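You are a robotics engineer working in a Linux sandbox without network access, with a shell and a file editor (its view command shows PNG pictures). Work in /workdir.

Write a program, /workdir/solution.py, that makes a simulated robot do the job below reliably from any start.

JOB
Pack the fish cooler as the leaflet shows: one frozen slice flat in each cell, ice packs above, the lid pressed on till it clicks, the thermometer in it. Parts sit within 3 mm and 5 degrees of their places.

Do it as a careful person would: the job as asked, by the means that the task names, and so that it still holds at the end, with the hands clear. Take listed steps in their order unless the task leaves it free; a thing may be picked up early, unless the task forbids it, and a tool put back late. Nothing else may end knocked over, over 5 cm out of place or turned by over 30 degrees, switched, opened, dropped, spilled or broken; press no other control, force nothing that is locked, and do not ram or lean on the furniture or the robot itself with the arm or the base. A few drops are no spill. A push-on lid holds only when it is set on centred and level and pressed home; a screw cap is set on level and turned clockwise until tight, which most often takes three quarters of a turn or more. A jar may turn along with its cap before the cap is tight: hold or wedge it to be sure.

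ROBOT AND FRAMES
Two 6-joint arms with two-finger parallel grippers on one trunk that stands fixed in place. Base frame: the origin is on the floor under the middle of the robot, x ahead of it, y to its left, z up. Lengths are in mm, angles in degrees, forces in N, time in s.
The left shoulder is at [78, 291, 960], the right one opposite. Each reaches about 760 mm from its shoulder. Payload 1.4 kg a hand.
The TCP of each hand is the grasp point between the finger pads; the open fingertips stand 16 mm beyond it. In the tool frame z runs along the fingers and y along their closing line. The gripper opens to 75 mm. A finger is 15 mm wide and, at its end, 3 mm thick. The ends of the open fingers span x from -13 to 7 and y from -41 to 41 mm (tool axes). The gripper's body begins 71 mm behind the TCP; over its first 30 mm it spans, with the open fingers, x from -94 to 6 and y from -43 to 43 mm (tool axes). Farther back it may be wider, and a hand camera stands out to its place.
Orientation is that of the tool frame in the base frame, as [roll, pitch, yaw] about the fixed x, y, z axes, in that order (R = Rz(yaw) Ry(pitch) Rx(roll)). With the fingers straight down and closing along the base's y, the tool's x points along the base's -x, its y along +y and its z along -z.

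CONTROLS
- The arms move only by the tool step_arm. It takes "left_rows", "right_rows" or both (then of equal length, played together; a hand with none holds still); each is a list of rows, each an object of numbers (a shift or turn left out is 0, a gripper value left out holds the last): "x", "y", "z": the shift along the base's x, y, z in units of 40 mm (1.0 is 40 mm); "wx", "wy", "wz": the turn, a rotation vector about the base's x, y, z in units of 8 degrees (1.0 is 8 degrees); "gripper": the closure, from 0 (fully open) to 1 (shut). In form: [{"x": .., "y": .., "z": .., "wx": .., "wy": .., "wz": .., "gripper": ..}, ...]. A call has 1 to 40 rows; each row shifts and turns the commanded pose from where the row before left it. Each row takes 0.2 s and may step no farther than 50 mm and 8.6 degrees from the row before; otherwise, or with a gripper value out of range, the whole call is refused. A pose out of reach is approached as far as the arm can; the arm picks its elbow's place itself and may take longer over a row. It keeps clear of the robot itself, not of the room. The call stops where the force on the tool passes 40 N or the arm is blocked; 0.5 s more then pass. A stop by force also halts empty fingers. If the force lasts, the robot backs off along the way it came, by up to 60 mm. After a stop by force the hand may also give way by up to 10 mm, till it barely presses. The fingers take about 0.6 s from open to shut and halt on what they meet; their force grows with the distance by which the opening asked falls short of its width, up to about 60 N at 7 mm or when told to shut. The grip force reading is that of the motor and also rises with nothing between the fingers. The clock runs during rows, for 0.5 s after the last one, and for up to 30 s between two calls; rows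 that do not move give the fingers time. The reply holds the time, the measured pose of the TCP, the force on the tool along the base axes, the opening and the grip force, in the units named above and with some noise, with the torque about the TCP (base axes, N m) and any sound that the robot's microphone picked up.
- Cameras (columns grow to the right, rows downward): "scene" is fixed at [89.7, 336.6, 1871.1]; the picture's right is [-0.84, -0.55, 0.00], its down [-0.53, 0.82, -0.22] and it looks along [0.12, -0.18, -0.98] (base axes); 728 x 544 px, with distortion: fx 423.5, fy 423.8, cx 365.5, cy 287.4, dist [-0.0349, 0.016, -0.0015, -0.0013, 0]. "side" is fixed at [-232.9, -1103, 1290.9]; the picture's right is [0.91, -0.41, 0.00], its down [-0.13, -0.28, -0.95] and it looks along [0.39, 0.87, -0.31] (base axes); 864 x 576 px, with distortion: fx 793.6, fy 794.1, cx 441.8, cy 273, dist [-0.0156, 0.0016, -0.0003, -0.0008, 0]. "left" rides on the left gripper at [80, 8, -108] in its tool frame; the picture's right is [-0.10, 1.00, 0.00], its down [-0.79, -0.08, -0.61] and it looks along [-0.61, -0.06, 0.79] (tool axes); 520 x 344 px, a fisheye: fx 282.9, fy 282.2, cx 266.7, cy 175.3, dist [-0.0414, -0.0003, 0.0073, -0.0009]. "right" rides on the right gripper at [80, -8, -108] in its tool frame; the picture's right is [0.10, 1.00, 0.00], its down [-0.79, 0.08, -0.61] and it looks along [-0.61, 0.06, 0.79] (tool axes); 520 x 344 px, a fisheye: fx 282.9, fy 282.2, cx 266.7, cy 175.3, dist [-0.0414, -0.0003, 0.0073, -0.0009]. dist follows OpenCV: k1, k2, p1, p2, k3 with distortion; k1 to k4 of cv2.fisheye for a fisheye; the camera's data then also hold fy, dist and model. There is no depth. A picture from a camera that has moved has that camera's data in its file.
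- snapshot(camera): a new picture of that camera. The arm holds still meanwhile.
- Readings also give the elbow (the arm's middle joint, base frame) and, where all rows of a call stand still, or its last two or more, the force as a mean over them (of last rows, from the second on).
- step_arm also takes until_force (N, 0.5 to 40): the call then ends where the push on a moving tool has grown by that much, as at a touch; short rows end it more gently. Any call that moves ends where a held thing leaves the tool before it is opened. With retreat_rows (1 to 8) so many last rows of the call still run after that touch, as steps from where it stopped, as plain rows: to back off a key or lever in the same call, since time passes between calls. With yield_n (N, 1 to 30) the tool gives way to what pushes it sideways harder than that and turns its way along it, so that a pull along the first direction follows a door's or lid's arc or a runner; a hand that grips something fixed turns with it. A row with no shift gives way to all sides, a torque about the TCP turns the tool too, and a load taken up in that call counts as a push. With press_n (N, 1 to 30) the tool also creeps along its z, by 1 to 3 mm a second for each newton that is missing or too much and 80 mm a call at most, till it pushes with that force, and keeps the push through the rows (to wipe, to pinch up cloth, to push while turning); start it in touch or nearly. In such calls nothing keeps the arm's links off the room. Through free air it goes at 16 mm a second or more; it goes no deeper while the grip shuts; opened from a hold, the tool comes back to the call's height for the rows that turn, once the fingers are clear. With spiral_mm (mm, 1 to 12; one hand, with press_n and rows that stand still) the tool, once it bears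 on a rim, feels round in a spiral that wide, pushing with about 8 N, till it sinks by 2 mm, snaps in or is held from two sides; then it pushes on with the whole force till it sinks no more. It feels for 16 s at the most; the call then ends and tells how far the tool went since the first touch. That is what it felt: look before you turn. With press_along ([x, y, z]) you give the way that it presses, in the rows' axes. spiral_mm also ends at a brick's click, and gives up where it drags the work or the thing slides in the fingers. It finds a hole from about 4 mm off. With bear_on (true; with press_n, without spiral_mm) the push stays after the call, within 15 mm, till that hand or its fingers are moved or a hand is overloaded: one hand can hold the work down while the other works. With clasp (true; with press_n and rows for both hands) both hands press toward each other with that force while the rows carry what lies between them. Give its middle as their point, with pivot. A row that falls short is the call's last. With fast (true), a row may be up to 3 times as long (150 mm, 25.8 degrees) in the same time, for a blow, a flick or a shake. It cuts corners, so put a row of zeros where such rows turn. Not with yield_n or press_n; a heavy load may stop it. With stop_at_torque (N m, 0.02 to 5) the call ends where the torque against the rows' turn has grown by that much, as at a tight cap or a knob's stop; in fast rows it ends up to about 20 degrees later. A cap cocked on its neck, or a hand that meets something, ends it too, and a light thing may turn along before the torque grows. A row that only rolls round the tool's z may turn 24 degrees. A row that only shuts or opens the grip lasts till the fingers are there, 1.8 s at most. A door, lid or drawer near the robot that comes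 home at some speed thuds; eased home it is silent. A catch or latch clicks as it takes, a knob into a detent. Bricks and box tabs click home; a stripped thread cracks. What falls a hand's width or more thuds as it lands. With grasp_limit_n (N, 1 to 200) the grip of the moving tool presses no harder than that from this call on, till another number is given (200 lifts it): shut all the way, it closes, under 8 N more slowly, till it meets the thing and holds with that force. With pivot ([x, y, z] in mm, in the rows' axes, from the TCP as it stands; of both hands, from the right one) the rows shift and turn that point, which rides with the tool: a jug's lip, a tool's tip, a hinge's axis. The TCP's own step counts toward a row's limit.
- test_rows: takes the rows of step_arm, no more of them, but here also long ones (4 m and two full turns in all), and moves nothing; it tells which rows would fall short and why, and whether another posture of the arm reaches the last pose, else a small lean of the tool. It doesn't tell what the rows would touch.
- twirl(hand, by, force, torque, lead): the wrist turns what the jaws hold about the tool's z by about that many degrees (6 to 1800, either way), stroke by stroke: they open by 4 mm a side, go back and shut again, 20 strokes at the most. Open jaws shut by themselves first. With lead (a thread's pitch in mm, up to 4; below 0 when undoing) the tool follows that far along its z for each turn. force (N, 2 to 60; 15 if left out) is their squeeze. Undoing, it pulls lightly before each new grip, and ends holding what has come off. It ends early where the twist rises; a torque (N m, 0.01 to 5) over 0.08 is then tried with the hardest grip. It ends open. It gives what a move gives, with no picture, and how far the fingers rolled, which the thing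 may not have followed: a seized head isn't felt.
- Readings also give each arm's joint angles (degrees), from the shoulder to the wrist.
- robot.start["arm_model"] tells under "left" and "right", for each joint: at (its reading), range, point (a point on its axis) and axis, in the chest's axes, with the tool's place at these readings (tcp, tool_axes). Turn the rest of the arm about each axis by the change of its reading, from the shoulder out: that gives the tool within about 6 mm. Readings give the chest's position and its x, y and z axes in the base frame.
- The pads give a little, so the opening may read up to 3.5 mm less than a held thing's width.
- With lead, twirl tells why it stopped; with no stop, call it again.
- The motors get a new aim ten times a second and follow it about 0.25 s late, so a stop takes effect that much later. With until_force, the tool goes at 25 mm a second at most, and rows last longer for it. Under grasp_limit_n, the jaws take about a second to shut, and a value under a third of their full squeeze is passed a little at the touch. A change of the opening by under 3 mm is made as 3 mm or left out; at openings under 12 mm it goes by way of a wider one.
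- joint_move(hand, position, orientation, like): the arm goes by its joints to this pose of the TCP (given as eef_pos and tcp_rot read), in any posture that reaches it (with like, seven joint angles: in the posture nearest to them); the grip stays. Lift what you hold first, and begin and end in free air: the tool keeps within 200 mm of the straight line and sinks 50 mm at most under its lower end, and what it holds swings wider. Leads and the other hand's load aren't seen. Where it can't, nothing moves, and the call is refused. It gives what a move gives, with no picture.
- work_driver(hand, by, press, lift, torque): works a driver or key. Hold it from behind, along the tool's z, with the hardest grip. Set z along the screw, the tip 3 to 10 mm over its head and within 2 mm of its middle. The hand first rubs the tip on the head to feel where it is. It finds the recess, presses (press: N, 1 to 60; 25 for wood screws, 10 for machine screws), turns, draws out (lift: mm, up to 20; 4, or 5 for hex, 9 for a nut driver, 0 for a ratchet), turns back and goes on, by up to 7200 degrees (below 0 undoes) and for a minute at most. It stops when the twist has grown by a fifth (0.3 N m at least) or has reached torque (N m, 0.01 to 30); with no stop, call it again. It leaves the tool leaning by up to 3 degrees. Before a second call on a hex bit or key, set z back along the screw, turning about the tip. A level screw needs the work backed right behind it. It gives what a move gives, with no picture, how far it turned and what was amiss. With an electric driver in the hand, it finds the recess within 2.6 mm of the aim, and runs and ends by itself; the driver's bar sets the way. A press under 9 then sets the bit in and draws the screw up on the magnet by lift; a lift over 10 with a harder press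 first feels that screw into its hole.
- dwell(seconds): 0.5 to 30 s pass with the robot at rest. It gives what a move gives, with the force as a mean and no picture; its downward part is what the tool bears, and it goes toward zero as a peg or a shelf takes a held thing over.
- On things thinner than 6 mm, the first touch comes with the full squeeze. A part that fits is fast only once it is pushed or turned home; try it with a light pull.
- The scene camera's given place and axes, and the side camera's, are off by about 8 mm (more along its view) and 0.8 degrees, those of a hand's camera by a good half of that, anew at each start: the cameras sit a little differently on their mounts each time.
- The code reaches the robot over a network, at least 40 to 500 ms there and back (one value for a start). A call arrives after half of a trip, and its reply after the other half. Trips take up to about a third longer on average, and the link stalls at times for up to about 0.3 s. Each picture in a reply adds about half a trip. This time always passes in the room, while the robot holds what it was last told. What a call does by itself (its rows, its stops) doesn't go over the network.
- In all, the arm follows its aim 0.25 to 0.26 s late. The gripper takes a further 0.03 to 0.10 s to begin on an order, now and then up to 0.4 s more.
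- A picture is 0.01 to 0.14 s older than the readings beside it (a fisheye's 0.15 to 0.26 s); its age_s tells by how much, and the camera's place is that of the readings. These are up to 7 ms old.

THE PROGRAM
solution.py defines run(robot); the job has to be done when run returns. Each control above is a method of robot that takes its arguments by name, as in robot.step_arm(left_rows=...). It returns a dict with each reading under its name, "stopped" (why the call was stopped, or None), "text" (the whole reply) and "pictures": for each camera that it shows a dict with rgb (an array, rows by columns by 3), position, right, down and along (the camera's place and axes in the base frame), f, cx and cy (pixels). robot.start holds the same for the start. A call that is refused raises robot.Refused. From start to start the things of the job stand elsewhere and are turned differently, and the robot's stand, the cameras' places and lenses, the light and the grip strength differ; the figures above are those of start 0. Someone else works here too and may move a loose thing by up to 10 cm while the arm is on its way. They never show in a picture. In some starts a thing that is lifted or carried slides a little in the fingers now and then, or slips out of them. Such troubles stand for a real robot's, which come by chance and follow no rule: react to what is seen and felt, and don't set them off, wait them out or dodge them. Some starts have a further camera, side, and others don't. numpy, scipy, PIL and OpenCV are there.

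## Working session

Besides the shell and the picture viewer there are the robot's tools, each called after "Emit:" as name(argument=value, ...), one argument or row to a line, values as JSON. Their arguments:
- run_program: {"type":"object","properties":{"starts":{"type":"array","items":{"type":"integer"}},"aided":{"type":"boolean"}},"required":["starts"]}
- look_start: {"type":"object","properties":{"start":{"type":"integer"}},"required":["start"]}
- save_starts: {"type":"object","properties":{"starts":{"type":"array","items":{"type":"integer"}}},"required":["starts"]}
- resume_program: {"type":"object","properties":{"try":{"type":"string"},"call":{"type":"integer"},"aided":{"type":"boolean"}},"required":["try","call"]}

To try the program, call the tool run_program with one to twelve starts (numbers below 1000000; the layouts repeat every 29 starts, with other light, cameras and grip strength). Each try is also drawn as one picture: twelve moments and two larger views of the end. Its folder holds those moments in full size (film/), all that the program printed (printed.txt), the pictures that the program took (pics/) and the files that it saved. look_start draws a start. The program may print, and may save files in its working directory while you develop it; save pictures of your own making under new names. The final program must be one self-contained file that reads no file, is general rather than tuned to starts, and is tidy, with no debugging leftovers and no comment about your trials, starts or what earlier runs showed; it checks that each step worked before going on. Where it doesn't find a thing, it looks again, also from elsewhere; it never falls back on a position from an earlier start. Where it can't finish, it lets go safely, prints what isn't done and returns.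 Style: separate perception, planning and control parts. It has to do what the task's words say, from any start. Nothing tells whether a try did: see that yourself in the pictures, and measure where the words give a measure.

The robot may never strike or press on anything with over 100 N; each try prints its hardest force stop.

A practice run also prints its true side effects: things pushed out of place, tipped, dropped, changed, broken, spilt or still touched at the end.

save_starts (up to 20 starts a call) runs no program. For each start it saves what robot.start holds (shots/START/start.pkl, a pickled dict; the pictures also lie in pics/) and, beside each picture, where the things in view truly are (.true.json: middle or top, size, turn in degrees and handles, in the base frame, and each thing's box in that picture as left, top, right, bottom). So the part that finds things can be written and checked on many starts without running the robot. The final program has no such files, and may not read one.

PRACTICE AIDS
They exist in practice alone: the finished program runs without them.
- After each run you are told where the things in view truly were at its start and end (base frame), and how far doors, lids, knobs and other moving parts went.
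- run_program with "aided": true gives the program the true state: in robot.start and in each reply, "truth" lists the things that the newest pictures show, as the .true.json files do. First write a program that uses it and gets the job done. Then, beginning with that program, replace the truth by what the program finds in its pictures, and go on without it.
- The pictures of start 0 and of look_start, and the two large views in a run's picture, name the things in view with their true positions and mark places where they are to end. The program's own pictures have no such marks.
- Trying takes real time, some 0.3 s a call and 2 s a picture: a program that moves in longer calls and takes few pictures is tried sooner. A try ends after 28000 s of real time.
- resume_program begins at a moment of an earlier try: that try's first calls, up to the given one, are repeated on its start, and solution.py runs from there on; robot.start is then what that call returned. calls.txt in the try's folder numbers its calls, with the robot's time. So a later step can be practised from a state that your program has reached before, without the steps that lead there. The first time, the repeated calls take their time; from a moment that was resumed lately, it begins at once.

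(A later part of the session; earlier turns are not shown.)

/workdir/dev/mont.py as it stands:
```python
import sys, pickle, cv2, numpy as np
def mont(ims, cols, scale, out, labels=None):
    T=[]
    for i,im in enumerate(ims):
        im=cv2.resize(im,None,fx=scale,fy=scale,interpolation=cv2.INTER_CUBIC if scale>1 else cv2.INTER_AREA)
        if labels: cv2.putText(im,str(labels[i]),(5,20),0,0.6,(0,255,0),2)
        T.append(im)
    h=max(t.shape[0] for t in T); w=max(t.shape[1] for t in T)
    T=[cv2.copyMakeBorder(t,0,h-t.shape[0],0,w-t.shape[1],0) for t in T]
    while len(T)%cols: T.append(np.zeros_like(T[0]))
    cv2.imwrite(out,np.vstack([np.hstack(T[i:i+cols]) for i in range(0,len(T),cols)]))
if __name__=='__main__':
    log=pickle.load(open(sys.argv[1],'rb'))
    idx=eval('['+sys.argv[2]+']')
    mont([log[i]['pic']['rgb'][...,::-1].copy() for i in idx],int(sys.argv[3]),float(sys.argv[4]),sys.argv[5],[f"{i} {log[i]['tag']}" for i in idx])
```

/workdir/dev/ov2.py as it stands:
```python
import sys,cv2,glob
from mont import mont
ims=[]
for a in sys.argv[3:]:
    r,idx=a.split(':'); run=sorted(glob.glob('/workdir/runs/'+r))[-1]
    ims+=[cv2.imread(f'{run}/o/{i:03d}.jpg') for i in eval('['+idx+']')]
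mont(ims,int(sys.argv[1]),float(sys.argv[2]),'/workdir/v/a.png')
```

View /workdir/v/a.png

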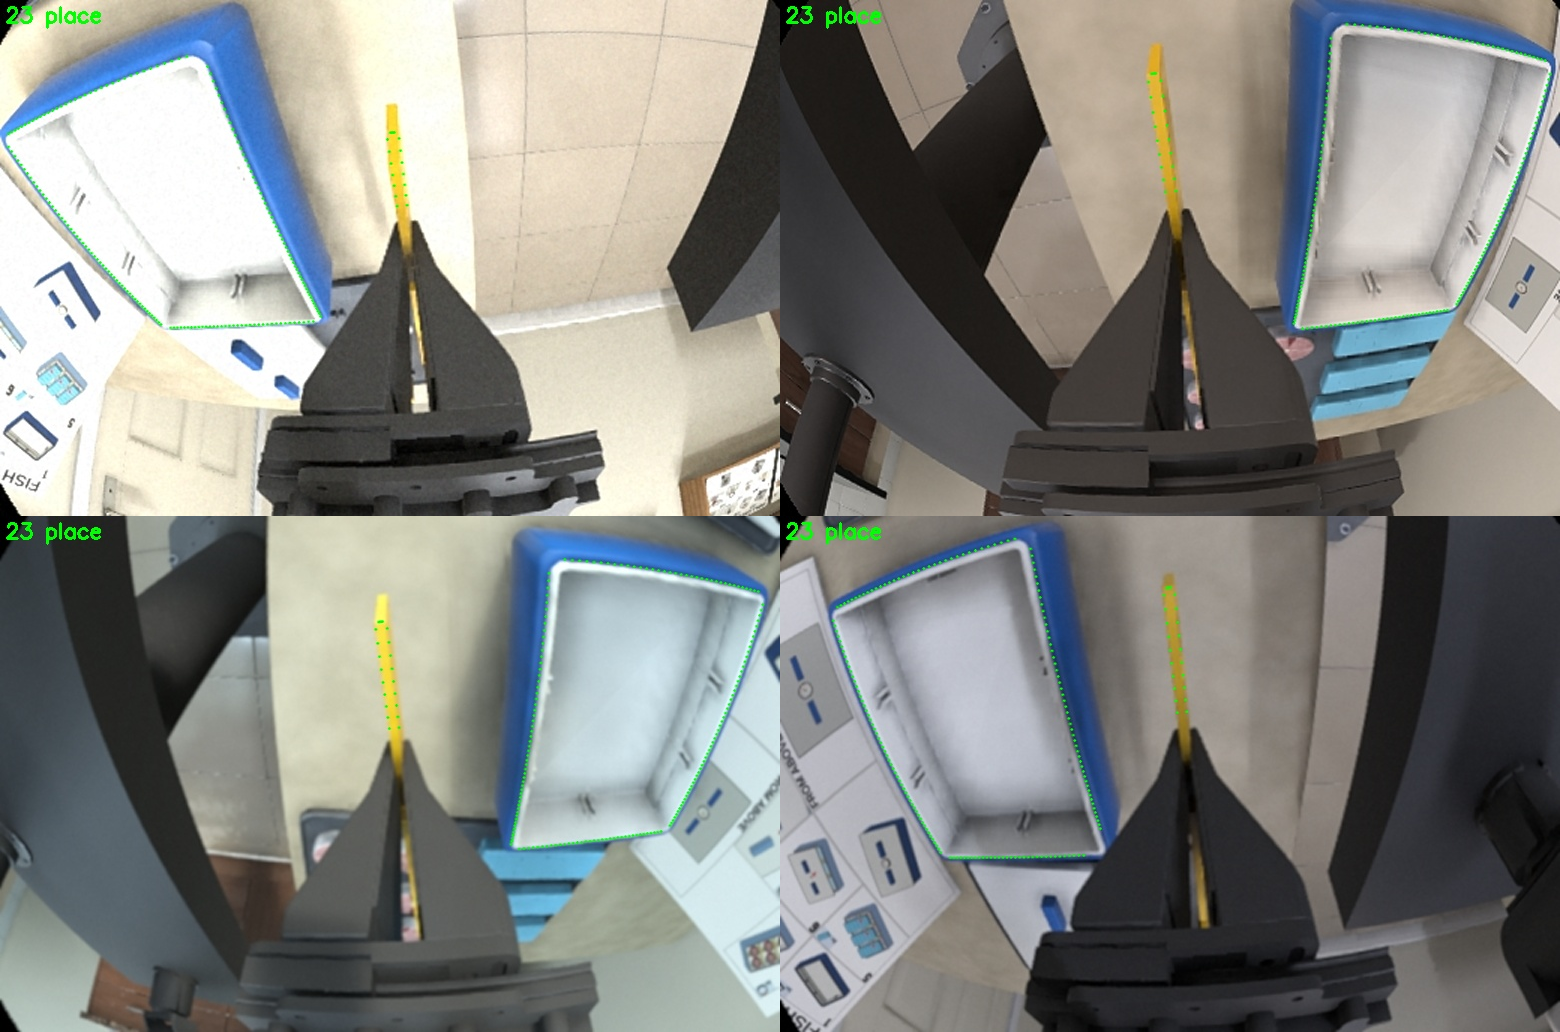

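```bash
cd /workdir/dev; for r in ../runs/02[45]_start*; do echo -n "$(basename $r): "; grep -B1 "PRESS 25" $r/log.txt | grep -v "^--" | grep PRESS | sed -E 's/.*clicks [0-9]+ \(\S+ \S+ (\S+) .*-> \(\S+ \S+ (\S+) .*/\1>\2/' | tr '\n' ' '; echo; done; grep -B12 "PRESS 25" ../runs/024_start21/log.txt | grep -v "  p " | cut -c1-170 | head -50
```

```text
024_start21: 773.8>773.7 792.2>790.1 789.1>787.9 
024_start31: 781.5>780.8 794.1>793.3 794.9>794.4 
024_start35: 776.3>775.7 793.8>792.7 794.0>792.5 
024_start38: 776.1>773.2 794.0>790.1 792.4>788.6 
024_start42: 774.4>774.1 794.2>792.4 792.1>791.2 
025_start62: 781.2>779.8 794.1>792.2 792.3>789.4 
025_start65: 
025_start66: 773.6>772.4 794.2>792.5 793.2>791.6 
025_start68: 774.7>770.4 789.7>785.6 793.4>787.6 
025_start69: 774.1>772.7 
025_start70: 774.8>773.6 806.8>806.4 794.1>793.0 
025_start72: 781.0>780.6 792.3>791.6 793.6>792.0 
025_start73: 775.0>774.7 793.0>792.8 794.3>794.0 
[77/182s]    settle 2 [-0.2  0.4  1.8 -0.1  0.   0.1] lag -2.1 
[78/182s] PIC 24 left place
[78/182s]    load m14/18/118 s0.6 [-0.   0.   0.   0.1  0.   0.2]
[78/182s]    refit base m139/139/182 s1.5 (547.5 315.9 740.4 y86.8 l0.3) d[ 1.   1.9 -0.   0.3 -0.2  0.1]
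[81/186s]    settle 3 [ 0.4  0.2  0.2 -0.  -0.2 -0.1] lag -2.3 
[85/192s]    lower 4 [ 0.3 -0.2  1.3  0.   0.3 -0. ] lag 3.7 [0.1, -0.5, 0.1]
[85/192s]    settle 0 [ 0.3 -0.2  1.3  0.   0.3 -0. ] lag 3.7 
[86/192s] PIC 25 left place
[86/192s]    refit base m124/124/182 s0.6 (547.8 316.6 740.2 y86.9 l0.1) d[ 0.7 -0.2 -0.2  0.2 -0.1  0.1]
[88/194s]    settle 2 [-0.1  0.2  1.3 -0.1 -0.2  0.3] lag 0.5 
[103/212s]    lower 15 [-0.7 -0.1 -1.2 -0.1 -0.   0. ] lag 20.2 [-8.2, 0.0, 6.1]
[104/213s]    PRESS 25 clicks 0 (545.0 257.7 773.8 y-93.3 l164.1) -> (545.2 257.6 773.7 y-93.3 l164.1)
--
[127/251s]    refit base m162/162/182 s0.4 (547.7 315.2 740.0 y86.6 l0.3) d[ 1.  -0.1 -0.  -0.  -0.1 -0.1]
[130/255s]    lower 2 [-0.3 -0.5  1.2 -0.1 -0.2  0. ] lag 1.4 [-1.9, -0.2, -1.0]
[130/255s]    settle 0 [-0.3 -0.5  1.2 -0.1 -0.2  0. ] lag 1.4 
[131/255s] PIC 30 left place
[131/255s]    load m18/22/78 s0.1 [ 0. -0. -0.  0. -0. -0.]
[131/255s]    refit base m159/159/182 s0.4 (548.2 315.7 739.8 y86.7 l0.2) d[ 0.5 -0.5 -0.3 -0.  -0.   0.1]
[131/255s]    settle 0 [ 0.3 -0.1 -1.2 -0.1 -0.2  0.1] lag 1.4 
[146/273s]    lower 15 [-0.1 -0.2  0.6  0.   0.2 -0.1] lag 1.7 [0.7, -0.7, 1.6]
[150/278s]    PRESS 25 clicks 0 (527.5 278.9 792.2 y176.9 l171.9) -> (528.0 279.2 790.1 y176.9 l171.8)
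--
[177/322s]    load m13/17/78 s0.3 [ 0.  -0.1  0.   0.  -0.  -0. ]
[177/322s]    refit base m170/170/182 s0.6 (547.9 315.6 739.8 y86.6 l0.1) d[-0.4  0.8  0.2 -0.  -0.2 -0.1]
[179/326s]    lower 1 [-0.4 -1.  -0.  -0.   0.2  0. ] lag 3.8 [-0.3, 0.2, 1.3]
[183/330s]    settle 4 [-0.6  0.6 -0.  -0.  -0.   0.1] lag 1.9 
[184/330s] PIC 35 left place
[184/330s]    load m12/17/78 s0.0 [-0.  0. -0. -0.  0. -0.]
[184/330s]    refit base m162/162/182 s0.2 (547.9 315.8 740.0 y86.7 l0.1) d[ 0.2  0.   0.2  0.  -0.   0. ]
[187/334s]    settle 3 [ 0.1  0.1 -0.4 -0.  -0.1 -0.1] lag 0.9 
[203/353s]    lower 16 [ 0.   0.   0.6  0.   0.  -0.1] lag 4.7 [0.1, 0.1, 0.1]
[206/356s]    PRESS 25 clicks 0 (528.6 355.6 789.1 y176.8 l163.9) -> (529.3 355.4 787.9 y176.7 l163.7)
```

```bash
cd /workdir/dev; grep -v "  p \|settle\|refit" ../runs/025_start65/log.txt | sed -n 36,90p | cut -c1-220; python3 ov2.py 2 1 025_start65:21,22,23,24
```

```text
[39/94s]    cal True 88/88 s1.4
[41/98s] PIC 18 left calibrate
[41/98s]    cal True 191/192 s2.0
[43/102s] PIC 19 left calibrate
[43/102s]    cal True 634/642 s2.4
[43/102s] CAL left [-0.1 -0.7 -0.8 -1.1 -0.9 -1.3  0.6  1.6  4.   3.   1.7 -0.4 -0.3 -0.  -0.9 14.1  4.4 -1.7]
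[45/106s] PIC 20 left prepare
[45/106s] STATE 45 
[45/106s] MOVE None
[45/106s] STATE 45 long divider
[45/106s] MOVE long divider left tilt 0 cost 1.9 (390.4 433.9 744.0 y89.8 l0.0) -> (0.0 0.0 12.0 y180.0 l0.0) seat 0
[46/108s]    grip 22 -> 21.8 0.0
[48/111s] PIC 21 left take_hold
[51/114s] PIC 22 left take_hold
[57/120s]    lower 5 [-0.7 -0.3 -6.3  0.1  0.1 -0. ] lag 15.2 [-1.6, 1.0, 10.7]
[57/120s] SETBACK the fingers do not come down beside the long divider
[58/123s] STATE 58 long divider
[58/123s] MOVE long divider left tilt 8 cost 2.9 (392.8 435.0 744.3 y89.9 l0.0) -> (0.0 0.0 12.0 y180.0 l0.0) seat 0
[58/123s]    grip 22 -> 21.8 0.1
[60/124s] PIC 23 left take_hold
[63/126s] PIC 24 left take_hold
[68/132s]    lower 4 [-0.1 -0.2 -6.9  0.1  0.1  0.1] lag 10.9 [-0.5, -0.7, 7.9]
[68/132s] SETBACK the fingers do not come down beside the long divider
[69/135s] STATE 69 long divider
[69/135s] MOVE long divider left tilt 0 cost 3.9 (392.7 435.7 744.5 y89.9 l0.0) -> (0.0 0.0 12.0 y180.0 l0.0) seat 0
[69/135s]    grip 22 -> 21.8 0.0
[71/136s] PIC 25 left take_hold
[74/138s] PIC 26 left take_hold
[80/145s]    lower 5 [-0.4 -0.3 -6.1  0.   0.2  0.1] lag 16.1 [-3.1, 0.2, 10.5]
[80/145s] SETBACK the fingers do not come down beside the long divider
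[81/147s] STATE 81 long divider
[81/147s] MOVE long divider left tilt 16 cost 3.9 (392.6 435.2 744.7 y89.9 l0.0) -> (0.0 0.0 12.0 y180.0 l0.0) seat 0
[81/147s]    grip 22 -> 21.8 0.1
[83/149s] PIC 27 left take_hold
[87/152s] PIC 28 left take_hold
[93/158s]    lower 5 [-0.9  0.2 -6.6 -0.   0.2  0.2] lag 16.4 [-4.0, -1.2, 11.1]
[93/158s] SETBACK the fingers do not come down beside the long divider
[94/161s] STATE 94 long divider
[94/161s] MOVE long divider left tilt 8 cost 4.9 (393.0 435.2 744.9 y89.9 l0.0) -> (0.0 0.0 12.0 y180.0 l0.0) seat 0
[94/161s]    grip 22 -> 21.8 0.1
[96/163s] PIC 29 left take_hold
[99/165s] PIC 30 left take_hold
[106/172s]    lower 4 [-1.2  0.1 -6.1 -0.1 -0.   0. ] lag 10.8 [-0.9, -0.3, 7.8]
[106/172s] SETBACK the fingers do not come down beside the long divider
[107/175s] STATE 107 long divider
[107/175s] MOVE long divider left tilt 0 cost 5.9 (392.7 435.4 745.5 y89.9 l0.1) -> (0.0 0.0 12.0 y180.0 l0.0) seat 0
[107/175s]    grip 22 -> 21.8 0.2
[109/176s] PIC 31 left take_hold
[112/179s] PIC 32 left take_hold
[118/185s]    lower 5 [ 0.  -0.5 -4.7 -0.1 -0.   0. ] lag 13.9 [-4.1, -0.2, 9.5]
[118/185s] SETBACK the fingers do not come down beside the long divider
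[119/188s] STATE 119 long divider
[119/188s] MOVE long divider left tilt 16 cost 5.9 (392.6 435.4 746.1 y89.9 l0.2) -> (0.0 0.0 12.0 y180.0 l0.0) seat 0
[119/188s]    grip 22 -> 21.8 0.1
[121/189s] PIC 33 left take_hold
```

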